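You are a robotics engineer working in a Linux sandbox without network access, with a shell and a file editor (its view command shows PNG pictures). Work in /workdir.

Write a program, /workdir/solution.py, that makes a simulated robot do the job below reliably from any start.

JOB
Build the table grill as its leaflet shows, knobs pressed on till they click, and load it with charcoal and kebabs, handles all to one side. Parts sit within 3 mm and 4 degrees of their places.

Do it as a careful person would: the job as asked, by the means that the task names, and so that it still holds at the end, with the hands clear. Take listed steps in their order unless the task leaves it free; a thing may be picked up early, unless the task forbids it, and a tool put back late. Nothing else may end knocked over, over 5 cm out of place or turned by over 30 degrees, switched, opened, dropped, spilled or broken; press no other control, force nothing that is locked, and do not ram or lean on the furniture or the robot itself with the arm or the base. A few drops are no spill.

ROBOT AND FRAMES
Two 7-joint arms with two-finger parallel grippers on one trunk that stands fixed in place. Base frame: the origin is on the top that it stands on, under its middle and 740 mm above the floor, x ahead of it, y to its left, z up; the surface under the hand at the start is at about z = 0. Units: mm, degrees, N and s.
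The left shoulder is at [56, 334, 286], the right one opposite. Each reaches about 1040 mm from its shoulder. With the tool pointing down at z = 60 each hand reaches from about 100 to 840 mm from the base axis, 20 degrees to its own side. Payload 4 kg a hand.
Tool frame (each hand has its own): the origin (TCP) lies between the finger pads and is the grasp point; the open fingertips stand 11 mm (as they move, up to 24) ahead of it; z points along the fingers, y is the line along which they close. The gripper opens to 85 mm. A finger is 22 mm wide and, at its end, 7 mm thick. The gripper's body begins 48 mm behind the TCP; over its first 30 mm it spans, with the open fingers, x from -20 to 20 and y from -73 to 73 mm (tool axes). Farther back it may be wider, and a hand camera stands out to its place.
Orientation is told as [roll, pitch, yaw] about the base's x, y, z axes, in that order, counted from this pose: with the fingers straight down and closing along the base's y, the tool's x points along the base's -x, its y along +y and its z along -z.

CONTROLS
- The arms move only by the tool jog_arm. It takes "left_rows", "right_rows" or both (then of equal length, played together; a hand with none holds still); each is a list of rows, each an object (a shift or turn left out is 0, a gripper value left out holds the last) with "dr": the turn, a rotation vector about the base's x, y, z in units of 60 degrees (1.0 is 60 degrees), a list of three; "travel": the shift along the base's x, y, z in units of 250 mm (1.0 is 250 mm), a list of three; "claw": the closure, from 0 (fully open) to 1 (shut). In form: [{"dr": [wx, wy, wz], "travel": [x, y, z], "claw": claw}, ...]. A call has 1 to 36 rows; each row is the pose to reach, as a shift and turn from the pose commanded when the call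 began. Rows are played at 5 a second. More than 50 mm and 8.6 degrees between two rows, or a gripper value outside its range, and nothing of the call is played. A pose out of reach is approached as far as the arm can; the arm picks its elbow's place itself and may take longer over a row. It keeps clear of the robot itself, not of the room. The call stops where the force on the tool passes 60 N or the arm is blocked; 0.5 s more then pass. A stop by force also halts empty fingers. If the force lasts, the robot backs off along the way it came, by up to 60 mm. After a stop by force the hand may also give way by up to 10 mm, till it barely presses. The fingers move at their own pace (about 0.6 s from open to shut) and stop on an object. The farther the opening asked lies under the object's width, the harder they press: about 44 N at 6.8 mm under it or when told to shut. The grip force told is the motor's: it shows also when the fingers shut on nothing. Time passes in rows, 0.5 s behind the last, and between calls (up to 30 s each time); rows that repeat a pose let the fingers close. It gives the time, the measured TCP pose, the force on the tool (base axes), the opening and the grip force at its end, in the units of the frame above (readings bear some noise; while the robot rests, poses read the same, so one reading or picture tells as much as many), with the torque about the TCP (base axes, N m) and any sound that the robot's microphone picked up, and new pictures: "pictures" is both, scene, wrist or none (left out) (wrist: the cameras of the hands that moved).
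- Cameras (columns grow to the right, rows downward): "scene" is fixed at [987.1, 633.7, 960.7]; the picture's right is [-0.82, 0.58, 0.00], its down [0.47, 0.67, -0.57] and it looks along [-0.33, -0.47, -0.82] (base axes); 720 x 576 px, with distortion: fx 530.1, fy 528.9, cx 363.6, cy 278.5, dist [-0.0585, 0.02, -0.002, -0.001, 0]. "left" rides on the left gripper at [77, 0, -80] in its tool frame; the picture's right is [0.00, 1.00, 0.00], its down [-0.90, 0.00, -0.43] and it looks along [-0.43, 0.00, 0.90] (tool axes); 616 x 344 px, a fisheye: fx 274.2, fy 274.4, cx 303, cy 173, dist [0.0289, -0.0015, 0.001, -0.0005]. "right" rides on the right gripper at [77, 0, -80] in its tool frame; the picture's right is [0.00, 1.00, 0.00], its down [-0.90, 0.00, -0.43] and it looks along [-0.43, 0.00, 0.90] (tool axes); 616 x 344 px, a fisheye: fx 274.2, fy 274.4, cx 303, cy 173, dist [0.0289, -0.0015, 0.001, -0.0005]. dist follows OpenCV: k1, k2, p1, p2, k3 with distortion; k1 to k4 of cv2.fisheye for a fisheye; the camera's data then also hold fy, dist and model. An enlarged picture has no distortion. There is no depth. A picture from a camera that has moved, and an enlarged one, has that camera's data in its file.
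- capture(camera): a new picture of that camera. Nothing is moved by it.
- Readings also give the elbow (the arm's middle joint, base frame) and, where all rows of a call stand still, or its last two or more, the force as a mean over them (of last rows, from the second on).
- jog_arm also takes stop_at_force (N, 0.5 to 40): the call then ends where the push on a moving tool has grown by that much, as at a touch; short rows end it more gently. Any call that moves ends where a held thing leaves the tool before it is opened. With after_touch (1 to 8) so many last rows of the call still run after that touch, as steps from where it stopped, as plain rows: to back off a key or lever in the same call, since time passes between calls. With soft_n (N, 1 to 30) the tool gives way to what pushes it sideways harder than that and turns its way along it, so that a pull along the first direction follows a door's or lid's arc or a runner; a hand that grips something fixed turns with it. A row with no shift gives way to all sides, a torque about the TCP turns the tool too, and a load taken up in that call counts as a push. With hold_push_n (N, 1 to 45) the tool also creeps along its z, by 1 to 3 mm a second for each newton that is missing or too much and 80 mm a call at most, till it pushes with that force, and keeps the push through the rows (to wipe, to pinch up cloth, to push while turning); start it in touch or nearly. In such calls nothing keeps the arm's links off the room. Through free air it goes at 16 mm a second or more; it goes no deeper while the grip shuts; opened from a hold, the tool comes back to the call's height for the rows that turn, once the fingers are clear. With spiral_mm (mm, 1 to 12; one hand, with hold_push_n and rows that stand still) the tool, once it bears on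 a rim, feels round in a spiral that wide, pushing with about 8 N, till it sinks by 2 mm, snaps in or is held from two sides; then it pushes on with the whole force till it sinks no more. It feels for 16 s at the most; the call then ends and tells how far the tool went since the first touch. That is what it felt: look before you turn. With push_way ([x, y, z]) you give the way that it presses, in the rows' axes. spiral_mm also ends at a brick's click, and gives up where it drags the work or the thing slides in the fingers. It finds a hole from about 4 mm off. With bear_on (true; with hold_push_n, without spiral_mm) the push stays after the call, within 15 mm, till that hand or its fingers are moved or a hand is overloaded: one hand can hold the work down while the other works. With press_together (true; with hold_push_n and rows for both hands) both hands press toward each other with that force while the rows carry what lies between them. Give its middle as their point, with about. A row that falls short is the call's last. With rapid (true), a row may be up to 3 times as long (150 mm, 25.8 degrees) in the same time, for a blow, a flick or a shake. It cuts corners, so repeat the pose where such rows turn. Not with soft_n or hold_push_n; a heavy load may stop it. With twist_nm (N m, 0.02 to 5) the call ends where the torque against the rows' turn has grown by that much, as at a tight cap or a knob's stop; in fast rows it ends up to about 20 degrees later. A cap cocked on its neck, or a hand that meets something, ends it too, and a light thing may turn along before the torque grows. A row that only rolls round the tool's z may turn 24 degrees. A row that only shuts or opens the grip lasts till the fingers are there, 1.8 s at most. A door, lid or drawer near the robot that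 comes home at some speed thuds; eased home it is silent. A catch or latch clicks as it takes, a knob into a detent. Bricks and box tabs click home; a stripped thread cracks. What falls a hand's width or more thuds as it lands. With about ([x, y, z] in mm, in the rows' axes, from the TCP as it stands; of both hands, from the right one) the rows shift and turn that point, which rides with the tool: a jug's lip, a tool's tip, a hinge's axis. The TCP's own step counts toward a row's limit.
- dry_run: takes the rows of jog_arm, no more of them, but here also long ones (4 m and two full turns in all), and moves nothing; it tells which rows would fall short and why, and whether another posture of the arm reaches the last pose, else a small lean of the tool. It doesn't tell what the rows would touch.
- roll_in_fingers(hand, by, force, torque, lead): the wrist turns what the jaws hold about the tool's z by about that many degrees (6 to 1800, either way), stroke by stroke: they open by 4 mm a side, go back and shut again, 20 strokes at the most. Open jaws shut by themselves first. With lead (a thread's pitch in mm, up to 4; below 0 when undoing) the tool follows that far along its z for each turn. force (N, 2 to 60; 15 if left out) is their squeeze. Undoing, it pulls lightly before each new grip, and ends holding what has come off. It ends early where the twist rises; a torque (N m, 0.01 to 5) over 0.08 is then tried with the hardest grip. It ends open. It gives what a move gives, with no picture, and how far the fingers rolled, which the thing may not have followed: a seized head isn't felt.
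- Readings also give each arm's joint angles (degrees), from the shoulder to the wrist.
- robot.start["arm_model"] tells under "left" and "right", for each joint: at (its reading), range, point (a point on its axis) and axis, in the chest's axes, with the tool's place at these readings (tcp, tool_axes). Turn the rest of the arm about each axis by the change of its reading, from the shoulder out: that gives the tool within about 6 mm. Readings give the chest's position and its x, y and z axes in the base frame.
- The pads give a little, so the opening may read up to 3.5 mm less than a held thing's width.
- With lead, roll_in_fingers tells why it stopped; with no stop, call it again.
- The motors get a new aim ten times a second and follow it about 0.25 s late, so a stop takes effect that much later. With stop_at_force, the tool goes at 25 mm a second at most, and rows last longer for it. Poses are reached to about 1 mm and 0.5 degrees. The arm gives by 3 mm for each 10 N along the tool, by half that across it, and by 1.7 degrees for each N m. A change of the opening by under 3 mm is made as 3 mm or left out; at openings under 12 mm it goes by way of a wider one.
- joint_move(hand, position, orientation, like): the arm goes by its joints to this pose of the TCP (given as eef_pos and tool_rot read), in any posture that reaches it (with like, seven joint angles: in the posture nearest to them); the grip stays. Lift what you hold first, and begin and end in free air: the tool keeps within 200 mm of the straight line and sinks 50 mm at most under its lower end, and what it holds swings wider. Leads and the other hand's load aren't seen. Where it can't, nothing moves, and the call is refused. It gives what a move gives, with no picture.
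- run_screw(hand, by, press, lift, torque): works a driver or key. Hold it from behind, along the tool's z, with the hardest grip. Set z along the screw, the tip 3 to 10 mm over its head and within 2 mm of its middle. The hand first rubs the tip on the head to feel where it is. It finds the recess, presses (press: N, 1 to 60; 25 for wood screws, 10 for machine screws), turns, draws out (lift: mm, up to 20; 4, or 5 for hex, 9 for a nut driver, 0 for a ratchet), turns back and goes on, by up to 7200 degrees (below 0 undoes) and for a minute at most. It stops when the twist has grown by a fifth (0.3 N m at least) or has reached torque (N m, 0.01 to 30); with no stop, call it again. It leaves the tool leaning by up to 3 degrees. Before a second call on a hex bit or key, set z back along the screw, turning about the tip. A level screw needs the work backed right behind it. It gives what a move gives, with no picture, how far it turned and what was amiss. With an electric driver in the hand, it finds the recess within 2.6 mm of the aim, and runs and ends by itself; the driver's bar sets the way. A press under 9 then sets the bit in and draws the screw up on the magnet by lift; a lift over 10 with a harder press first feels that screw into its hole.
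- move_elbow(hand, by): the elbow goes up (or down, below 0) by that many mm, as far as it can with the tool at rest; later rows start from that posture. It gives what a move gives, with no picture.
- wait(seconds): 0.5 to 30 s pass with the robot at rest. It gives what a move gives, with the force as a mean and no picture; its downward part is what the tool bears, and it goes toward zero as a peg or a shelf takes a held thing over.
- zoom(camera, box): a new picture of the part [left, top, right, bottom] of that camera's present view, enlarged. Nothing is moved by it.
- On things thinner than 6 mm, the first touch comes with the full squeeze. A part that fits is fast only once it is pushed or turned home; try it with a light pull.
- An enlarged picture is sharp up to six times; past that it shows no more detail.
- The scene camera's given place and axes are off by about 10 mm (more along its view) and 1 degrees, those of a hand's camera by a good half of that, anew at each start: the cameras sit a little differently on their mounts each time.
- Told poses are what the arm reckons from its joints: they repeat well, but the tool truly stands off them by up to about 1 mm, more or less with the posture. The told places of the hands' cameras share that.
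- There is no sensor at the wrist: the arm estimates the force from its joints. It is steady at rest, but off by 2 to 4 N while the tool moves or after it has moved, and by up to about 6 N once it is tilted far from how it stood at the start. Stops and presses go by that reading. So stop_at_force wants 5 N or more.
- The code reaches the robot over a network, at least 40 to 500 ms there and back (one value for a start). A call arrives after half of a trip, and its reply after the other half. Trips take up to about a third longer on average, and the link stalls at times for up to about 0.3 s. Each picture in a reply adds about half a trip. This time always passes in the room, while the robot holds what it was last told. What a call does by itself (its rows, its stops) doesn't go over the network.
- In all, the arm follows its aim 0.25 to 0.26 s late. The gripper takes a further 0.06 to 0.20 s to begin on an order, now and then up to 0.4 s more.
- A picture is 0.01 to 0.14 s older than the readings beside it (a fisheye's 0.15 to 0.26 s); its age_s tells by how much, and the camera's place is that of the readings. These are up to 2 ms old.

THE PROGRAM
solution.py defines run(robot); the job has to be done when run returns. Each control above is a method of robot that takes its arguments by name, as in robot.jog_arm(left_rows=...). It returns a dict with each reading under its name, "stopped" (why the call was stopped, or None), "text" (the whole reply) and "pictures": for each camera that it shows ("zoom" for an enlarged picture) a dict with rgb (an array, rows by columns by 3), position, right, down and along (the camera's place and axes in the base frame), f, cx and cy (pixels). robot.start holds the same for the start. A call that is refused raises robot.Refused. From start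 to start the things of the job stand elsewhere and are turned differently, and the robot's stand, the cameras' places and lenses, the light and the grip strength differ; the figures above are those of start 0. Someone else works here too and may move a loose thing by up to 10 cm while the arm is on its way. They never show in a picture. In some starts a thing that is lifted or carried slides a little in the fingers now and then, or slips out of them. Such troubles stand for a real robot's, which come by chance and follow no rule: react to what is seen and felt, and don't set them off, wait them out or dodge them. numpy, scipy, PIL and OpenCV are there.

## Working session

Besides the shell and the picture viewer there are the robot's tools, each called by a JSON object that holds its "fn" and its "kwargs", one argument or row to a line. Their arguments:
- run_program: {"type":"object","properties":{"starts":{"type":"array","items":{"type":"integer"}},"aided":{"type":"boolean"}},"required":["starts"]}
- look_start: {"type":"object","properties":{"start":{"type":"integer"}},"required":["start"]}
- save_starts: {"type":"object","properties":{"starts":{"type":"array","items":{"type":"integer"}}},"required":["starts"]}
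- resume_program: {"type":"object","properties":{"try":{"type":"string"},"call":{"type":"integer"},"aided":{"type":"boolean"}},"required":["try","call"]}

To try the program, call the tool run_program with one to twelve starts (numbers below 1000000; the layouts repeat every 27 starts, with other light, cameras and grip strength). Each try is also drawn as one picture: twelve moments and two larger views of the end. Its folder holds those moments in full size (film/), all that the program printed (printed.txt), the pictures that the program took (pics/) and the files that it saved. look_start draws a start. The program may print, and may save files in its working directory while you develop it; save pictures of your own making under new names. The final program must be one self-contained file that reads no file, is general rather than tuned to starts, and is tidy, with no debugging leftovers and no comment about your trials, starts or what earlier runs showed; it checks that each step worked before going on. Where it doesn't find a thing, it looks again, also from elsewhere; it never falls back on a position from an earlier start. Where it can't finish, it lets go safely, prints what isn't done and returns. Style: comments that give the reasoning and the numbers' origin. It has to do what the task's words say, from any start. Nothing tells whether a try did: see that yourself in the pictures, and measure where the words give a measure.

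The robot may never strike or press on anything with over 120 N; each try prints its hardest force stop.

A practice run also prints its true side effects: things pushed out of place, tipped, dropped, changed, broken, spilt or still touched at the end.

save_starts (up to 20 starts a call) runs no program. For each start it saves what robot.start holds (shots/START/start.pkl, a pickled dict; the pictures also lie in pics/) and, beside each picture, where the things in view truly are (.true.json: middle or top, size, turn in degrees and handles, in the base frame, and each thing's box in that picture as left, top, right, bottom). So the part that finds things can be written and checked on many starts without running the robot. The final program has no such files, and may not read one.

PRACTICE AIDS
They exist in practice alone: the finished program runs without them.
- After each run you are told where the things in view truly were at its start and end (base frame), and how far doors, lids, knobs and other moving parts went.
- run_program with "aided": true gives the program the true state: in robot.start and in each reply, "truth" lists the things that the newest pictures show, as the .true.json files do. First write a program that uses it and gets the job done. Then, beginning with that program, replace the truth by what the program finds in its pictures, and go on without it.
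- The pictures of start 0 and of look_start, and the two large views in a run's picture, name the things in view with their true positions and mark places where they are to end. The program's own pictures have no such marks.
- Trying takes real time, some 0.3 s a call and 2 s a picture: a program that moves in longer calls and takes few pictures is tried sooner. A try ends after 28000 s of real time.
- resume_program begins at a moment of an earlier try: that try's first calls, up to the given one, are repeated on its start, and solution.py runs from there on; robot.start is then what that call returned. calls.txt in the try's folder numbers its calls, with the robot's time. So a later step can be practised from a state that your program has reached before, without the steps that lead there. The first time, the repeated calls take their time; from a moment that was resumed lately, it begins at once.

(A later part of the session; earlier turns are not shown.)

```bash
cd /workdir && cat src/a_geometry.py src/b_vision.py
```

```text
import copy
import functools
import itertools

import cv2
import numpy as np
from scipy.spatial import ConvexHull
from scipy.spatial.transform import Rotation

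# ----------------------------------------------------------------------------
# Poses are 4 x 4 matrices; lengths are in mm and angles in degrees.
# ----------------------------------------------------------------------------
UP, LEVEL = np.array([0.0, 0.0, 1.0]), np.array([1.0, 1.0, 0.0])


def pose(x=0.0, y=0.0, z=0.0, yaw=0.0):
    c, s = np.cos(np.radians(yaw)), np.sin(np.radians(yaw))
    return np.array([[c, -s, 0, x], [s, c, 0, y], [0, 0, 1, z], [0, 0, 0, 1.0]])


def from_axes(axes, origin=(0, 0, 0)):
    T = np.eye(4)
    T[:3, :3], T[:3, 3] = axes, origin
    return T


def twist(v):
    """The pose of a shift v[:3] and a rotation vector v[3:]."""
    return from_axes(cv2.Rodrigues(np.radians(np.array(v[3:6], float)))[0], v[:3])


def turn(x=0.0, y=0.0, z=0.0):
    return twist([0, 0, 0, x, y, z])


inverse = np.linalg.inv  # a mere transpose would let rounding errors grow with each update


def apply(T, points):
    return np.asarray(points, float) @ T[:3, :3].T + T[:3, 3]


def shifted(T, by):
    return pose(*by) @ T


def rotation_vector(R):
    return Rotation.from_matrix(R[:3, :3]).as_rotvec(degrees=True)


def yaw_of(T):
    return np.degrees(np.arctan2(T[1, 0], T[0, 0]))


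def tilt_of(T):
    """How far a pose's z axis is from the vertical, either way up."""
    return np.degrees(np.arccos(np.clip(abs(T[2, 2]), 0, 1)))


def wrap(angle, period=360.0):
    return (angle + period / 2) % period - period / 2


def unit(v):
    return v / np.maximum(np.linalg.norm(v, axis=-1, keepdims=True), 1e-9)


def difference(A, B):
    """The twist, in A's own axes, that leads from pose A to pose B."""
    D = inverse(A) @ B
    return np.r_[D[:3, 3], rotation_vector(D)]


def apart(A, B):
    """Distance and angle between two poses."""
    return np.linalg.norm(A[:3, 3] - B[:3, 3]), np.linalg.norm(rotation_vector(A @ inverse(B)))


# ----------------------------------------------------------------------------
# Shapes are unions of convex solids, each given by its corner points.
# ----------------------------------------------------------------------------
def box(xs, ys, zs):
    return np.array(list(itertools.product(xs, ys, zs)), float)


def lathe(profile, centre=(0, 0), sides=24):
    """A solid of revolution about z, from (radius, z) pairs."""
    a = np.linspace(0, 2 * np.pi, sides, endpoint=False)
    return np.array([(centre[0] + r * np.cos(t), centre[1] + r * np.sin(t), z)
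                     for r, z in profile for t in a])


def bounding_box(corners):
    return box(*zip(corners.min(0), corners.max(0)))


class Solids:
    """Convex solids for line-of-sight and clearance tests. Each is a stack of
    half-spaces, with a ball round it that spares most points the full test."""

    def __init__(self, parts=()):
        self.parts = list(parts)

    @staticmethod
    def of(solids):
        parts = []
        for corners in solids:
            middle = (corners.min(0) + corners.max(0)) / 2
            planes = np.unique(ConvexHull(corners).equations.round(6), axis=0)
            parts.append((planes, middle, np.linalg.norm(corners - middle, axis=1).max()))
        return Solids(parts)

    def at(self, T):
        back = inverse(T)
        return Solids((planes @ back, apply(T, middle), radius) for planes, middle, radius in self.parts)

    def grown(self, by):
        return Solids((planes - [0, 0, 0, by], middle, radius + 2 * by) for planes, middle, radius in self.parts)

    def __add__(self, other):
        return Solids(self.parts + other.parts)

    def hide(self, points, eye):
        """Which points have a solid between them and the eye."""
        hidden = np.zeros(len(points), bool)
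        lengths, rays = np.linalg.norm(eye - points, axis=1), unit(eye - points)
        for planes, middle, radius in self.parts:
            away = eye - middle
            near = np.flatnonzero((rays @ away) ** 2 > away @ away - radius ** 2)
            if len(near):
                height = points[near] @ planes[:, :3].T + planes[:, 3] + 0.02
                slope = rays[near] @ planes[:, :3].T
                t = -height / np.where(np.abs(slope) < 1e-9, 1e-9, slope)
                enter = np.where(slope < -1e-9, t, -np.inf).max(1)
                leave = np.where(slope >= -1e-9, t, np.inf).min(1)
                # A ray begins 0.3 mm off its point, so that a face doesn't hide its own edge.
                hidden[near] |= np.maximum(enter, 0.3) < np.minimum(leave, lengths[near])
        return hidden

    def distance(self, points, most=60.0):
        """A lower bound of each point's distance from the solids; negative inside."""
        best = np.full(len(points), most)
        low, high = points.min(0), points.max(0)
        for planes, middle, radius in self.parts:
            if np.linalg.norm(middle - np.clip(middle, low, high)) < radius + most:
                best = np.minimum(best, (planes[:, :3] @ points.T + planes[:, 3:]).max(0))
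        return best


class Shape(Solids):
    """Solids with sample points along their edges, as a camera would see them. Marks
    are lines on a face, each given by its two ends and the face's normal."""

    def __init__(self, solids, step=4.0, keep=None, marks=()):
        super().__init__(Solids.of(solids).parts)
        self.corners = np.vstack(solids)
        self.box = bounding_box(self.corners)
        self.middle = self.box.mean(0)
        boxes = [bounding_box(s) if len(s) > 8 else s for s in solids]  # for quick tests of clearance
        self.bulk, self.bulk_corners = Solids.of(boxes), np.vstack(boxes)
        rows = []
        for i, corners in enumerate(solids):
            edges = np.array(list(self._edge_samples(ConvexHull(corners), step)))
            others = Solids(self.parts[:i] + self.parts[i + 1:])
            rows.append(edges[others.distance(edges[:, 0]) > 0.05])  # seams don't show
        rows = np.vstack(rows)
        if keep is not None:
            rows = rows[keep(rows[:, 0], rows[:, 1])]
        # Facets of a round surface meet at under 20 degrees and show only in outline.
        self.creased = np.r_[np.sum(rows[:, 2] * rows[:, 3], 1) < np.cos(np.radians(20)), np.ones(len(marks), bool)]
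        rows = np.array([*rows, *(((p + q) / 2, unit(q - p), normal, normal) for p, q, normal in marks)])
        self.points, self.tangents, self.face_a, self.face_b = rows.transpose(1, 0, 2)

    @staticmethod
    def _edge_samples(hull, step):
        for a, neighbours in enumerate(hull.neighbors):
            for k, b in enumerate(neighbours):
                na, nb = hull.equations[a, :3], hull.equations[b, :3]
                if a < b and na @ nb < 0.9999:
                    p, q = hull.points[np.delete(hull.simplices[a], k)]
                    n = max(1, int(np.linalg.norm(q - p) / step))
                    for t in (np.arange(n) + 0.5) / n:
                        yield p + t * (q - p), unit(q - p), na, nb

    def above(self, height):
        """The same shape with only its edges above a height."""
        top, rows = copy.copy(self), self.points[:, 2] > height
        for name in ("points", "tangents", "face_a", "face_b", "creased"):
            setattr(top, name, getattr(self, name)[rows])
        return top

    def edges_from(self, eye):
        """Indices of the edge samples in view of the eye, and which of them are outline."""
        rays = eye - self.points
        a, b = np.sum(rays * self.face_a, 1) > 0, np.sum(rays * self.face_b, 1) > 0
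        seen = np.flatnonzero((a != b) | (a & b & self.creased))
        seen = seen[~self.hide(self.points[seen], eye)]
        return seen, (a != b)[seen]


# ----------------------------------------------------------------------------
# Pictures, and the fit of a shape's edges to them.
# ----------------------------------------------------------------------------
class Picture:
    """A picture, the camera that took it, and the robot's solids at that moment.

    A camera's frame has x to the right, y down and z along the view."""

    def __init__(self, data, camera, robot=Solids()):
        self.smooth = cv2.GaussianBlur(np.asarray(data["rgb"], np.float32), (0, 0), 0.8)
        self.size = np.array(self.smooth.shape[1::-1])
        self.focal = np.array([data["f"], data.get("fy", data["f"])])
        self.centre = np.array([data["cx"], data["cy"]])
        self.model, self.dist = data.get("model"), data.get("dist")
        self.told = from_axes(np.c_[data["right"], data["down"], data["along"]], data["position"])
        self.camera, self.robot = camera, robot

    @property
    def pose(self):
        return shifted(self.told @ self.camera.correction, self.camera.offset)

    def pixels(self, local):
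        """Pixels of points given in the camera's frame (OpenCV's lens models)."""
        xy = local[..., :2] / np.maximum(local[..., 2:], 1e-3)
        r2 = np.maximum(np.sum(xy * xy, -1, keepdims=True), 1e-12)
        k = self.dist
        if self.model == "fisheye":
            t = np.arctan(np.sqrt(r2))
            xy = xy * t * np.polyval([*k[::-1], 1], t * t) / np.sqrt(r2)
        elif self.model == "radial":
            r2 = np.minimum(r2, 4)
            xy = (xy * np.polyval([k[4], k[1], k[0], 1], r2) + r2 * [k[3], k[2]]
                  + 2 * xy * (xy @ [k[3], k[2]])[..., None])
        return self.centre + self.focal * xy

    def project(self, points):
        return self.pixels(apply(inverse(self.pose), points))

    def holds(self, pixels, margin=0):
        return np.all((pixels >= margin) & (pixels <= self.size - 1 - margin), -1)

    def sample(self, pixels, image=None):
        pixels = pixels.astype(np.float32)
        return cv2.remap(self.smooth if image is None else image, pixels[..., 0], pixels[..., 1],
                         cv2.INTER_LINEAR, borderMode=cv2.BORDER_REPLICATE)

    def edge_strength(self, pixels, normals, reach):
        """Colour change across each edge sample, from -reach to reach pixels.

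        It is taken relative to the brightness there, so that it is alike in dim
        and bright light and on black parts."""
        across = np.arange(-reach - 1, reach + 2)[None, :, None] * normals[:, None]
        along = normals[:, None, ::-1] * [1, -1]
        strip = sum(self.sample(pixels[:, None] + across + s * along) for s in (-2, 0, 2)) / 3
        change = np.sqrt(np.mean((strip[:, 2:] - strip[:, :-2]) ** 2, -1))
        return change / (np.maximum(strip[:, 2:], strip[:, :-2]).mean(-1) + 40)


class Sight:
    """One shape in one picture. place(x) is its pose in the camera's frame for the
    unknowns x; screens are solids in that frame which may hide it."""

    FAINT, CLEAR = 0.03, 0.14  # edge strengths: the picture's grain, and a sure edge

    def __init__(self, picture, shape, place, screens=Solids()):
        self.picture, self.shape, self.place, self.screens = picture, shape, place, screens

    def measure(self, x, sigma, most_reach):
        """Look across the edges as placed by x, as far as the spread sigma of x asks for."""
        picture, T = self.picture, self.place(x)
        seen, outline = self.shape.edges_from(inverse(T)[:3, 3])
        points = self.shape.points[seen]
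        local = apply(T, points)
        pixels = picture.pixels(local)
        ahead = picture.pixels(apply(T, points + self.shape.tangents[seen])) - pixels
        # An edge seen end-on has no direction in the picture.
        foreshortening = np.linalg.norm(ahead, axis=1) * np.abs(local[:, 2]) / picture.focal[0]
        ok = picture.holds(pixels, 4) & (local[:, 2] > 20) & (foreshortening > 0.15)
        ok &= ~self.screens.hide(local, np.zeros(3))
        self.index, self.outline, self.pixels = seen[ok], outline[ok], pixels[ok]
        if not ok.any():
            return False
        points, self.normals = points[ok], unit(ahead[ok])[:, ::-1] * [1, -1]
        # The shapes are good to about 0.5 mm, and an edge is found to about a pixel.
        self.tolerance = np.hypot(1.3, 0.5 * picture.focal[0] / local[ok, 2:])
        self.slopes = np.zeros((len(points), len(x)))
        for k in np.flatnonzero(sigma):
            moved = self.place(x + 0.01 * np.eye(len(x))[k])
            if not np.array_equal(moved, T):
                step = picture.pixels(apply(moved, points)) - self.pixels
                self.slopes[:, k] = np.sum(step * self.normals, 1) / 0.01
        spread = np.percentile(np.linalg.norm(self.slopes * sigma, axis=1), 80)
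        self.reach, self.width = int(np.clip(2.5 * spread, 5, most_reach)), np.clip(spread / 5, 1.5, 8)
        s = picture.edge_strength(self.pixels, self.normals, self.reach + 1)
        left, mid, right = s[:, :-2], s[:, 1:-1], s[:, 2:]
        # Peaks of the strength, placed between pixels by a parabola. A faint peak
        # beside a strong one is mostly the ringing of the camera's sharpening.
        beside = cv2.dilate(s, np.ones((1, 9), np.uint8))[:, 1:-1]
        peak = (mid >= left) & (mid > right) & (mid > 0.25 * beside)
        self.peaks = peak * np.clip((mid - self.FAINT) / (self.CLEAR - self.FAINT), 0, 1) ** 0.5
        self.offsets = np.arange(-self.reach, self.reach + 1) + np.clip(
            0.5 * (right - left) / np.maximum(2 * mid - left - right, 1e-6), -0.5, 0.5)
        return True

    def score(self, steps):
        """How many samples would lie on a peak, for each of many steps of the unknowns."""
        o = np.arange(-self.reach, self.reach + 1)
        near = np.exp(-0.5 * ((o[:, None] - o[None]) / self.width) ** 2).astype(np.float32)
        table = np.minimum(self.peaks.astype(np.float32) @ near, 1)
        table = np.pad(table - table.mean(1, keepdims=True), ((0, 0), (1, 1)))
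        column = np.clip(np.rint(steps @ self.slopes.T) + self.reach + 1, 0, table.shape[1] - 1)
        return table[np.arange(len(table)), column.astype(int)].sum(1)

    def match(self, step, width):
        """Each sample's offset to the peaks near it after a step, and the weight of that."""
        miss = self.offsets - (self.slopes @ step)[:, None]
        near = self.peaks * np.exp(-0.5 * (miss / width) ** 2)
        total = near.sum(1)
        return (near * miss).sum(1) / (total + 1e-9), np.minimum(total, 1)


class Unknowns:
    """Pose corrections that are fitted together. Each is a twist with a prior spread."""

    def __init__(self):
        self.sigma = []

    def add(self, shift, angle):
        part = slice(len(self.sigma), len(self.sigma) + 6)
        self.sigma += [*np.broadcast_to(shift, 3), *np.broadcast_to(angle, 3)]
        return lambda x: twist(x[part])


class Fit:
    """The unknowns x, each with a prior spread sigma about 0, that lay the sights' edges
    on the pictures. A random search over the prior comes first, so that a parallel edge
    near by doesn't trap the least squares that follow."""

    def __init__(self, sights, sigma, tries=1500):
        sigma = np.array(sigma, float)
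        self.x, self.support, self.count = np.zeros(len(sigma)), 0.0, 0
        self.prior = np.diag(np.maximum(sigma, 1e-6) ** -2)
        self.sights = [s for s in sights if s.measure(self.x, sigma, 60)]
        if not self.sights:
            return
        self.x = self._search(sigma, tries)
        for width in (2.0, 1.2):
            self.sights = [s for s in sights if s.measure(self.x, sigma, 6)]
            step = self._settle(0 * self.x, self.sights, width)[1]
            self.x = self.x + step
        for sight in self.sights:
            sight.hits = sight.match(step, sight.tolerance)[1] > 0.25
        self.count = sum(s.outline.sum() for s in self.sights)
        self.support = self.support_of(self.sights)

    def support_of(self, sights):
        """The share of these sights' outline samples that lie on an edge."""
        hits = [s.hits[s.outline] for s in sights if s in self.sights]
        return sum(h.sum() for h in hits) / max(sum(map(len, hits)), 1)

    def merit(self):
        """The samples that lie on an edge, less those that don't; it tells rival poses apart."""
        return sum(2 * s.hits.sum() - len(s.hits) for s in self.sights)

    def support_across(self):
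        """The same for the edges that run across a shape. They alone tell where it is lengthwise."""
        hits = [s.hits[np.abs(s.shape.tangents[s.index, 0]) < 0.5] for s in self.sights]
        return (sum(h.sum() for h in hits) + 3) / (sum(map(len, hits)) + 3)  # a few prove nothing

    def _search(self, sigma, tries):
        rng = np.random.default_rng(0)
        steps = rng.normal(size=(tries, len(sigma))) * sigma * rng.uniform(0.2, 1.2, (tries, 1))
        steps[0] = 0
        scores = {sight: sight.score(steps) for sight in self.sights}

        def best(sights, count, *more):
            starts = [*steps[np.argsort(-sum(scores[s] for s in sights))[:count]], *more]
            return max((self._settle(step, sights) for step in starts), key=lambda result: result[0])

        # One random step seldom suits all pictures and bodies at once. So each body in
        # each picture also finds its own best step, and these are weighed together.
        groups, H, g = {}, self.prior, 0.0
        for sight in self.sights:
            groups.setdefault((sight.picture, sight.slopes.any(0).tobytes()), []).append(sight)
        for group in groups.values():
            _, step, weights = best(group, 4)
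            H, g = H + weights, g + weights @ step
        return best(self.sights, 5, np.linalg.solve(H, g))[1]

    def _settle(self, step, sights, first_width=None):
        """Least squares on ever nearer peaks. Gives a score, the step, and the weights behind it."""
        for shrink in (1.5, 1, 1, 0.7, 0.5, 0.35, 0.25, 0.25):
            H, g, score = 0 * self.prior, -self.prior @ (self.x + step), 0.0
            for sight in sights:
                width = max(1.0, (first_width or sight.width) * shrink)
                miss, weight = sight.match(step, width)
                # Neighbouring samples err alike, so each counts as good to 2 widths only.
                H += sight.slopes.T @ (sight.slopes * weight[:, None]) / (2 * width) ** 2
                g += sight.slopes.T @ (weight * miss) / (2 * width) ** 2
                score += weight.sum()
            step = step + np.linalg.solve(H + self.prior, g)
        return score, step, H


class Camera:
    """One of the robot's cameras, with what its told pose is off by: a correction in
    its own frame, and the offset of the arm that carries it."""

    def __init__(self, robot, name):
        self.robot, self.name = robot, name
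        self.correction, self.offset = np.eye(4), np.zeros(3)
        self.lens = Picture(robot.start["pictures"][name], self)

    def take(self, told, points=None):
        """The whole view, or an enlargement of the points if they are in it."""
        if points is not None:
            local = apply(inverse(told @ self.correction), points)
            pixels = self.lens.pixels(local)
            low = np.clip(pixels.min(0) - 8, 0, self.lens.size)
            high = np.clip(pixels.max(0) + 8, 0, self.lens.size)
            if (high - low).min() > 8:
                reply = self.robot.zoom(camera=self.name, box=[*map(float, low), *map(float, high)])
                return Picture(reply["pictures"]["zoom"], self)
        return Picture(self.robot.capture(camera=self.name)["pictures"][self.name], self)
```

```bash
cd /workdir && cat src/c_models.py src/d_hand.py
```

```text
# ----------------------------------------------------------------------------
# The parts, as measured in enlarged pictures. A part's frame has its origin
# under its middle, x along its length and z up.
# ----------------------------------------------------------------------------
def four_ways(*solids):
    return [s * [sx, sy, 1] for s in solids for sx in (-1, 1) for sy in (-1, 1)]


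def rim(half_length, half_width, thick, zs):
    long = box((-half_length, half_length), (half_width - thick, half_width), zs)
    short = box((half_length - thick, half_length), (-half_width, half_width), zs)
    return [long, long * [1, -1, 1], short, short * [-1, 1, 1]]


def rounded_box(xs, ys, zs, bevel):
    spans = np.array([xs, ys, zs], float)
    return np.vstack([box(*(spans + np.outer(np.arange(3) != k, [bevel, -bevel]))) for k in range(3)])


def prism(outline, axis, ends):
    """An outline in the plane across an axis, drawn out along that axis."""
    return np.vstack([np.insert(np.array(outline, float), axis, e, 1) for e in ends])


PLATE_TOP, POST_TOP, PIN_TOP, KNOB_HEIGHT = 18.0, 109.0, 120.0, 18.0
PIN_X, PIN_Y = 125.0, 65.0  # the walls' middle planes cross at the pins
WALL_HEIGHT, NOTCH_DEPTH, NOTCHES = 90.0, 12.0, (-75.0, -25.0, 25.0, 75.0)


def frame_shape():
    parts = [box((119, 132), (59, 72), (PLATE_TOP, POST_TOP)),
             lathe([(3, POST_TOP), (3, PIN_TOP - 1), (2, PIN_TOP)], (PIN_X, PIN_Y), 20)]
    for side in (-1, 1):
        # A slot is 4.3 mm wide, with a mouth of 8.5 mm, between cheeks 8 mm long.
        cheek = np.array([(6, PLATE_TOP), (2.15, PLATE_TOP), (2.15, POST_TOP - 2),
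                          (4.25, POST_TOP), (6, POST_TOP)]) * [side, 1]
        parts += [prism(cheek + [PIN_Y, 0], 0, (111, 119)), prism(cheek + [PIN_X, 0], 1, (51, 59))]
    rails = [box((-80.5, 80.5), (50.4, 53.4), (PLATE_TOP, 21)),
             box((114.2, 117.2), (-30.3, 30.3), (PLATE_TOP, 21))]
    plate = box((-137, 137), (-77, 77), (16, PLATE_TOP))
    return Shape([plate, *rails, *(r * [-1, -1, 1] for r in rails), *four_ways(*parts)])


def off_corners(points, _):
    """The corners of pan and grate are round, unlike the boxes that stand for them."""
    return (np.abs(points[:, 0]) < 105) | (np.abs(points[:, 1]) < 41)


def wall_shape(length, notches):
    """A plate 3 mm thick; a notch is 16 mm wide at its top and 6 mm at its foot."""
    half, low = length / 2, WALL_HEIGHT - NOTCH_DEPTH if notches else WALL_HEIGHT
    outlines = [[(-half, 0), (half, 0), (half, low), (-half, low)]]
    if notches:
        lefts = [(-half, -half)] + [(n + 3, n + 8) for n in notches]
        rights = [(n - 3, n - 8) for n in notches] + [(half, half)]
        outlines += [[(a, low), (b, WALL_HEIGHT), (d, WALL_HEIGHT), (c, low)]
                     for (a, b), (c, d) in zip(lefts, rights)]
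    return Shape([prism(o, 1, (-1.5, 1.5)) for o in outlines], 1.5,
                 lambda p, t: (np.abs(t[:, 1]) > 0.5) | (np.round(p @ [1, 0, 1] / 1.5) % 2 == 0))


def kebab_shape():
    """The handle is at +x; the meat is centred on the origin, the skewer 12 mm up."""
    profile = [(4, -49.5), (9.8, -44), (12.2, -37.5), (12.2, 37.5), (9.8, 44), (4, 49.5)]
    shape = Shape([rounded_box((79, 126.5), (-7, 7), (6, 18), 1.2),
                   box((-87.5, 79), (-1.5, 1.5), (11.2, 12.8)),
                   lathe(profile)[:, [2, 0, 1]] + [0, 0, 12]], 3.0)
    shape.creased[:] = False  # all is rounded or thin, so only outlines show
    return shape


def knob_shape():
    """The chamfer and the hole for the pin tell its top from its bottom."""
    hole = lathe([(3.3, 0)], sides=20)
    return Shape([lathe([(12.5, 0), (12.5, 16.15), (10.65, KNOB_HEIGHT)], sides=32)],
                 marks=[(p, q, -UP) for p, q in zip(hole, np.roll(hole, 1, 0))])


KNOB_ON_SIDE = pose(z=12.5) @ turn(y=90) @ pose(z=-KNOB_HEIGHT / 2)
KNOB_ON_TOP = pose(z=KNOB_HEIGHT) @ turn(y=180)
HEXAGON = [(16.5 * np.cos(a), 14.3 + 16.5 * np.sin(a)) for a in np.radians(range(0, 360, 60))]
SHAPES = {
    "frame": frame_shape(),
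    "pan": Shape(rim(112, 48, 1.6, (0, 20)) + [box((-112, 112), (-48, 48), (0, 1.6))], keep=off_corners),
    "grate": Shape(rim(112, 48, 3, (6, 26)) + [box((-112, 112), (-48, 48), (6, 10.5))], keep=off_corners),
    "long wall": wall_shape(235, NOTCHES),
    "short wall": wall_shape(116, ()),
    "knob": knob_shape(),
    "briquette": Shape([prism(HEXAGON, 0, (-27, 27))], 2.0),
    "kebab": kebab_shape(),
    "rack": Shape([box((-85, 85), (-83, 83), (0, 10)), box((-60, 60), (-72, 72), (10, 24))], 20.0),
    "tray": Shape(rim(115, 115, 5, (0, 10)) + [box((-115, 115), (-115, 115), (0, 3))], 20.0),
    # An A3 sheet leans at 60 degrees on a wedge. Its origin is the middle of its foot.
    "leaflet": Shape([prism([(0, 0), (-148.5, 257), (-148.5, 0)], 1, (-210, 210))], 8.0,
                     lambda p, t: p @ [257, 0, 148.5] > -100),
}

# ----------------------------------------------------------------------------
# The gripper, in the tool's frame.
# ----------------------------------------------------------------------------
DOWN = np.diag([-1.0, 1.0, -1.0, 1.0])  # the tool at roll, pitch and yaw 0
FULL_GAP, PAD_THICK, PAD_HALF = 85.0, 6.6, 11.0
# The hand camera as drawn: at [77, 0, -80], leaning 25.5 degrees toward the fingers.
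MOUNT = pose(77, 0, -80) @ turn(y=-25.5) @ turn(z=90)


def tips_ahead(gap):
    """How far the fingertips stand ahead of the TCP; they swing out as they close."""
    return np.interp(gap, (0, 17, 34, 47, 59, 72, 85), (24.2, 24.2, 23.5, 21.9, 19.6, 16.1, 11.4))


def pads(gap):
    tip, r = tips_ahead(gap), 4.9
    arc = [(PAD_HALF - r + r * np.cos(a), tip - r + r * np.sin(a)) for a in np.radians(range(0, 91, 15))]
    outline = [(s * x, z) for x, z in arc + [(PAD_HALF, tip - 37.2)] for s in (-1, 1)]
    return [prism(outline, 1, (s * gap / 2, s * (gap / 2 + PAD_THICK))) for s in (-1, 1)]


@functools.lru_cache(maxsize=None)
def gripper(gap):
    """The gripper's envelope at a whole number of mm of opening, from side views of it."""
    tip, half = tips_ahead(gap), gap / 2
    knuckle_y = np.interp(gap, (0, 25, 58, 85), (61, 64, 69, 73))
    knuckle_z = np.interp(gap, (0, 25, 58, 85), (-61, -68, -76, -85))
    finger = [box((-8, 8), (half + PAD_THICK, half + 12), (tip - 38, tip - 6)),
              prism([(half + 2, tip - 37), (half + 18, tip - 37), (half + 31, tip - 46),
                     (knuckle_y, knuckle_z), (knuckle_y - 5, knuckle_z - 8), (42, -90), (8, -80)], 0, (-19.5, 19.5))]
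    body = [box((-19, 19), (-42, 42), (-100, -48)), lathe([(40, -150), (40, -98)], sides=8),
            box((-55, -33), (-17, 17), (-119, -81)), box((35, 80), (-47, 47), (-165, -135))]
    return Shape(pads(gap) + finger + [f * [1, -1, 1] for f in finger] + body, 6.0)


# The hand camera's own housing can touch things, but never stands in its view.
CAMERA_HOUSING = Shape([box((62, 98), (-15, 15), (-115, -76))], 6.0)


# ----------------------------------------------------------------------------
# An arm with its gripper.
# ----------------------------------------------------------------------------
def lean_and_yaw(T):
    """Split a tool's orientation into a turn about the vertical and a lean after it."""
    axis = np.cross(-UP, T[:3, 2])
    lean = unit(axis) * np.degrees(np.arctan2(np.linalg.norm(axis), -T[2, 2]))
    return lean, yaw_of(turn(*-lean) @ T @ DOWN)


def tool_at(point, yaw, lean=(0, 0, 0)):
    return shifted(turn(*lean) @ pose(yaw=yaw) @ DOWN, point)


def raised(T, by):
    return shifted(T, by * UP)


def backed(T, by):
    """A tool pose drawn back from a grip: upward, but in the plane of the pads."""
    return shifted(T, by * unit(UP - T[2, 1] * T[:3, 1]))


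ROW_SHIFT, ROW_TURN = 47.0, 8.2  # a little under what one row may do
TOUCH = 9.0  # N: well over the force reading's drift, and too little to harm anything


def straight(start, end, step=ROW_SHIFT):
    """Poses along a straight line, with the shortest turn."""
    shift, spin = end[:3, 3] - start[:3, 3], rotation_vector(end @ inverse(start))
    count = int(1 + max(np.linalg.norm(shift) / step, np.linalg.norm(spin) / ROW_TURN))
    return [from_axes(turn(*spin * k)[:3, :3] @ start[:3, :3], start[:3, 3] + shift * k)
            for k in np.linspace(0, 1, count + 1)[1:]]


class Joints:
    """The arm's seven joints. Between rows it takes the least joint motion that does the
    step, so where its elbow will go can be told in advance."""

    def __init__(self, model, chest):
        self.zero, self.points = np.radians(model["at"]), chest + model["point"]
        self.axes, self.range = unit(np.array(model["axis"])), np.array(model["range"], float)
        self.range[5, 0] = 0  # bent the other way, the wrist would have to flip over
        self.tool = from_axes(model["tool_axes"], chest + model["tcp"])

    def forward(self, angles):
        """The tool's pose, the Jacobian (in metres and radians) and the elbow."""
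        T, points, axes = np.eye(4), [], []
        for point, axis, angle in zip(self.points, self.axes, angles - self.zero):
            points.append(apply(T, point))
            axes.append(T[:3, :3] @ axis)
            R = cv2.Rodrigues(axis * angle)[0]
            T = T @ from_axes(R, point - R @ point)
        T = T @ self.tool
        return T, np.c_[np.cross(axes, T[:3, 3] - points) / 1000, axes].T, points[3]

    def step(self, angles, goal):
        for _ in range(3):
            T, jacobian, _ = self.forward(angles)
            miss = np.r_[(goal - T)[:3, 3] / 1000, np.radians(rotation_vector(goal @ inverse(T)))]
            angles = angles + jacobian.T @ np.linalg.solve(jacobian @ jacobian.T + 1e-5 * np.eye(6), miss)
        return angles

    def follow(self, angles, poses):
        """At each pose of a path, the elbow's place and the least play of a joint, in degrees."""
        for T in poses:
            angles = self.step(angles, T)
            yield self.forward(angles)[2], np.min((np.degrees(angles)[:, None] - self.range) * [1, -1])

    def swung(self, angles, by):
        """The angles with the elbow swung by that many mm to the left, and the tool at rest."""
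        T, _, start = self.forward(angles)
        for _ in range(60):
            _, jacobian, elbow = self.forward(angles)
            if np.linalg.norm(elbow - start) >= abs(by):
                break
            idle = 0.05 * np.linalg.svd(jacobian)[2][-1]
            leftward = np.cross(UP, T[:3, 3] - self.points[1])
            angles = self.step(angles + idle * np.sign(by * (self.forward(angles + idle)[2] - elbow) @ leftward), T)
        return angles


class Hand:
    UPPER_ARM, FOREARM, WRIST_TO_TCP = 420.8, 314.3, 309.5  # from the arm model's joints
    SPAN = 718.0  # shoulder to wrist; the elbow is then still 25 degrees from straight
    BEND = 108.0  # the wrist's joint ends at 117
    LINK_RADIUS = 52.0
    ELBOW_LIMIT = -335.0  # the least y of an elbow: farther out, the upper arm meets the room's wall

    def __init__(self, robot, side):
        self.robot, self.side, self.camera = robot, side, Camera(robot, side)
        model, chest = robot.start["arm_model"][side], np.array(robot.start["chest position"])
        self.shoulder = chest + [*model["point"][0][:2], model["point"][1][2]]
        self.roll_sense = -np.sign(np.dot(model["axis"][6], np.array(model["tool_axes"])[:, 2]))
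        self.joints, self.bias = Joints(model, chest), np.zeros(3)
        self.load, self.hold = None, np.eye(4)  # the part in the fingers, and its pose in the tool
        self.heard, self.stopped = "", None
        self.read(robot.start)
        self.refine(self.camera.lens)
        self.aim = self.pose  # the commanded pose, from which rows count

    def read(self, reply):
        def value(name):
            return np.array(reply[f"{self.side}_{name}"], float)

        axes = Rotation.from_euler("xyz", value("tool_rot"), degrees=True).as_matrix()
        self.pose = from_axes(axes, value("eef_pos") + self.bias) @ DOWN
        self.gap, self.force, self.elbow = float(value("finger_gap")), value("force"), value("elbow")
        self.squeeze, self.angles = float(value("grasp_force")), np.radians(value("joint angles"))
        self.roll = 180 + self.roll_sense * value("joint angles")[6]
        self.heard += str(reply.get("heard", ""))
        if self.load:
            self.load.pose = self.pose @ self.hold

    def refine(self, picture):
        """The camera's told place has finer digits than the tool's, so it refines that."""
        exact = shifted(picture.told, self.camera.offset) @ inverse(MOUNT)
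        self.bias += exact[:3, 3] - self.pose[:3, 3]
        self.pose = exact

    def correct_by(self, offset):
        """Add an offset to where this hand sees things. The level part is the arm's error. The
        height is the camera's, as the pads tell its place along the tool only roughly."""
        self.camera.correction = inverse(MOUNT) @ pose(z=-offset[2]) @ MOUNT @ self.camera.correction
        offset = offset * LEVEL
        self.camera.offset += offset
        self.bias += offset
        self.pose, self.aim = shifted(self.pose, offset), shifted(self.aim, offset)

    # --- posture ---
    def wrist(self, T):
        return T[:3, 3] - self.WRIST_TO_TCP * T[:3, 2]

    def span(self, T):
        return np.linalg.norm(self.wrist(T) - self.shoulder)

    def bearing(self, point):
        return np.degrees(np.arctan2(*(point - self.shoulder)[1::-1]))

    def posture(self, T):
        """The elbow, the wrist's bend and its roll for a tool pose, with the elbow up.

        The roll runs from 0 to 360; the last joint's stops lie at its ends, where
        the hand's camera faces the shoulder."""
        wrist, span = self.wrist(T), self.span(T)
        line = unit(wrist - self.shoulder)
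        along = min((self.UPPER_ARM ** 2 - self.FOREARM ** 2 + span ** 2) / (2 * span), self.UPPER_ARM)
        elbow = self.shoulder + along * line + np.sqrt(self.UPPER_ARM ** 2 - along ** 2) * unit(UP - line[2] * line)
        back = unit(elbow - wrist) @ T[:3, :3]
        return elbow, np.degrees(np.arccos(np.clip(-back[2], -1, 1))), np.degrees(np.arctan2(back[1], back[0])) % 360

    def strain(self, T):
        """0 for an easy pose, 1 at the edge of the arm's range, more beyond it."""
        _, bend, roll = self.posture(T)
        return max(0.0, 1 + (self.span(T) - self.SPAN) / 50, 1 + (bend - self.BEND) / 15,
                   1 + (15 - bend) / 15, 1 + (abs(roll - 180) - 158) / 35)

    def links(self, T, elbow=None):
        """The axes of upper arm, forearm and wrist."""
        elbow = self.posture(T)[0] if elbow is None else elbow
        joints = [self.shoulder, elbow, self.wrist(T), apply(T, (0, 0, -190))]
        return list(zip(joints, joints[1:]))

    def solids(self, T=None):
        """The arm as it stands, or as it would with its tool at T."""
        T, elbow = (self.pose, self.elbow) if T is None else (T, None)
        ball = self.LINK_RADIUS * lathe([(0.5, -1), (1.1, 0), (0.5, 1)], sides=8)
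        links = Solids.of(np.r_[a + ball, b + ball] for a, b in self.links(T, elbow))
        return links + gripper(round(self.gap)).at(T)

    def sweep(self, start, end):
        """Poses from start to end, turning the way round that keeps the last joint off
        its stops, and drawn in toward the shoulder where the arm would be too short."""
        (lean_a, yaw_a), (lean_b, yaw_b) = lean_and_yaw(start), lean_and_yaw(end)
        roll_a, roll_b = self.posture(start)[2], self.posture(end)[2]
        if abs(roll_a - 180) > 160:  # this near the stops, only the joint tells which it is at
            roll_a = self.roll + wrap(roll_a - self.roll)
        about = roll_b - roll_a + self.bearing(self.wrist(end)) - self.bearing(self.wrist(start))
        yaw_b = yaw_a + about + wrap(yaw_b - yaw_a - about)
        count = int(1 + max(1.15 * apart(start, end)[0] / ROW_SHIFT,
                            np.hypot(yaw_b - yaw_a, np.linalg.norm(lean_b - lean_a)) / ROW_TURN))
        a, b = np.r_[start[:3, 3], yaw_a, lean_a], np.r_[end[:3, 3], yaw_b, lean_b]
        return [self.drawn_in(tool_at(v[:3], v[3], v[4:])) for v in np.linspace(a, b, count + 1)[1:]]

    def drawn_in(self, T):
        out = self.wrist(T) - self.shoulder
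        excess = np.linalg.norm(out[:2]) - np.sqrt(max((self.SPAN + 4) ** 2 - out[2] ** 2, 0))
        return shifted(T, -max(excess, 0) * unit(out * LEVEL))

    # --- motion ---
    def play(self, poses, gap=None, **options):
        """Go through the poses, with the fingers set to a gap. False if a call was stopped."""
        path = [self.aim]
        for T in poses:
            path += straight(path[-1], T)
        for first in range(1, len(path), 36):
            part = path[first:first + 36]
            rows = [{"travel": ((T[:3, 3] - self.aim[:3, 3]) / 250).tolist(),
                     "dr": (rotation_vector(T @ inverse(self.aim)) / 60).tolist()} for T in part]
            if gap is not None:
                for row in rows:
                    row["claw"] = float(np.clip(1 - gap / FULL_GAP, 0, 1))
            reply = self.robot.jog_arm(**{self.side + "_rows": rows}, **options)
            self.read(reply)
            self.stopped = reply["stopped"] or ("out of reach" in reply["text"] and "out of reach")
            if self.stopped:
                self.aim = self.pose  # a stop leaves the command where the tool is
                return False
            self.aim = part[-1]
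        return True

    def travel(self, poses, gap=None):
        """Go through free air. The tool lands within about 0.5 mm of the command, so a
        part of what is left over is taken for a drift of the command's reckoning."""
        done = self.play([*poses, poses[-1]], gap)
        distance, angle = apart(self.pose, self.aim)
        share = 1.0 if distance > 2.5 or angle > 1.5 else 0.3
        self.aim = self.aim @ twist(share * difference(self.aim, self.pose))
        return done

    def set_gap(self, gap):
        self.play([self.aim] * 2, gap)

    def grips(self, width):
        """Whether the fingers press on something that wide; the pads give by up to 3.5 mm."""
        return self.squeeze > 3 and max(width - 5, 1.0) < self.gap < width + 2.5

    def feel_down(self, T):
        """Go slowly to a pose until something is met. The stop comes 0.25 s late, so the
        rows are short: the arm's give turns each mm beyond the touch into 3 N."""
        step = max(2.0, apart(self.aim, T)[0] / 33)
        return self.play([*straight(self.aim, T, step), T], stop_at_force=TOUCH)

    def elbow_fault(self, angles, poses):
        """How badly the elbow would stray on a path: far from its highest place, for which
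        clearances are planned, or toward the room's wall. With a joint at its stop, the arm
        would throw its elbow about in ways that can't be told."""
        return max(max(np.linalg.norm(elbow - self.posture(T)[0]) - 130,
                       5 * (self.ELBOW_LIMIT - elbow[1]), 20 * (4 - play), 0)
                   for (elbow, play), T in zip(self.joints.follow(angles, poses), poses))

    def swing_elbow(self, poses):
        """Swing the elbow, with the tool at rest in free air, to where it suits a path best."""
        swung = [self.joints.swung(self.angles, by) for by in (40, -40, 80, -80, 120, -120, 170, -170)]
        options = [a for a in swung if self.joints.forward(a)[2][1] > min(self.ELBOW_LIMIT - 5, self.elbow[1])]
        best = min([self.angles, *options], key=lambda angles: self.elbow_fault(angles, poses[1:]))
        if best is not self.angles:
            self.take_posture(best)

    def unwind_shoulder(self):
        """The shoulder can hold the elbow in two ways. With its second joint tipped backward, the
        first has too little play; with the elbow high, changing over hardly moves the tool."""
        if self.angles[1] < 0 and abs(self.angles[0]) > np.pi / 2:
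            self.raise_elbow()
            self.take_posture(wrap(self.angles * [1, -1, 1, 1, 1, 1, 1] + [np.pi, 0, np.pi, 0, 0, 0, 0], 2 * np.pi))

    def raise_elbow(self):
        self.read(self.robot.move_elbow(hand=self.side, by=100.0))

    def take_posture(self, angles):
        orientation = Rotation.from_matrix((self.pose @ DOWN)[:3, :3]).as_euler("xyz", degrees=True)
        try:
            self.read(self.robot.joint_move(hand=self.side, position=(self.pose[:3, 3] - self.bias).tolist(),
                                            orientation=orientation.tolist(), like=np.degrees(angles).tolist()))
            self.aim = self.pose
        except self.robot.Refused:
            self.raise_elbow()
```

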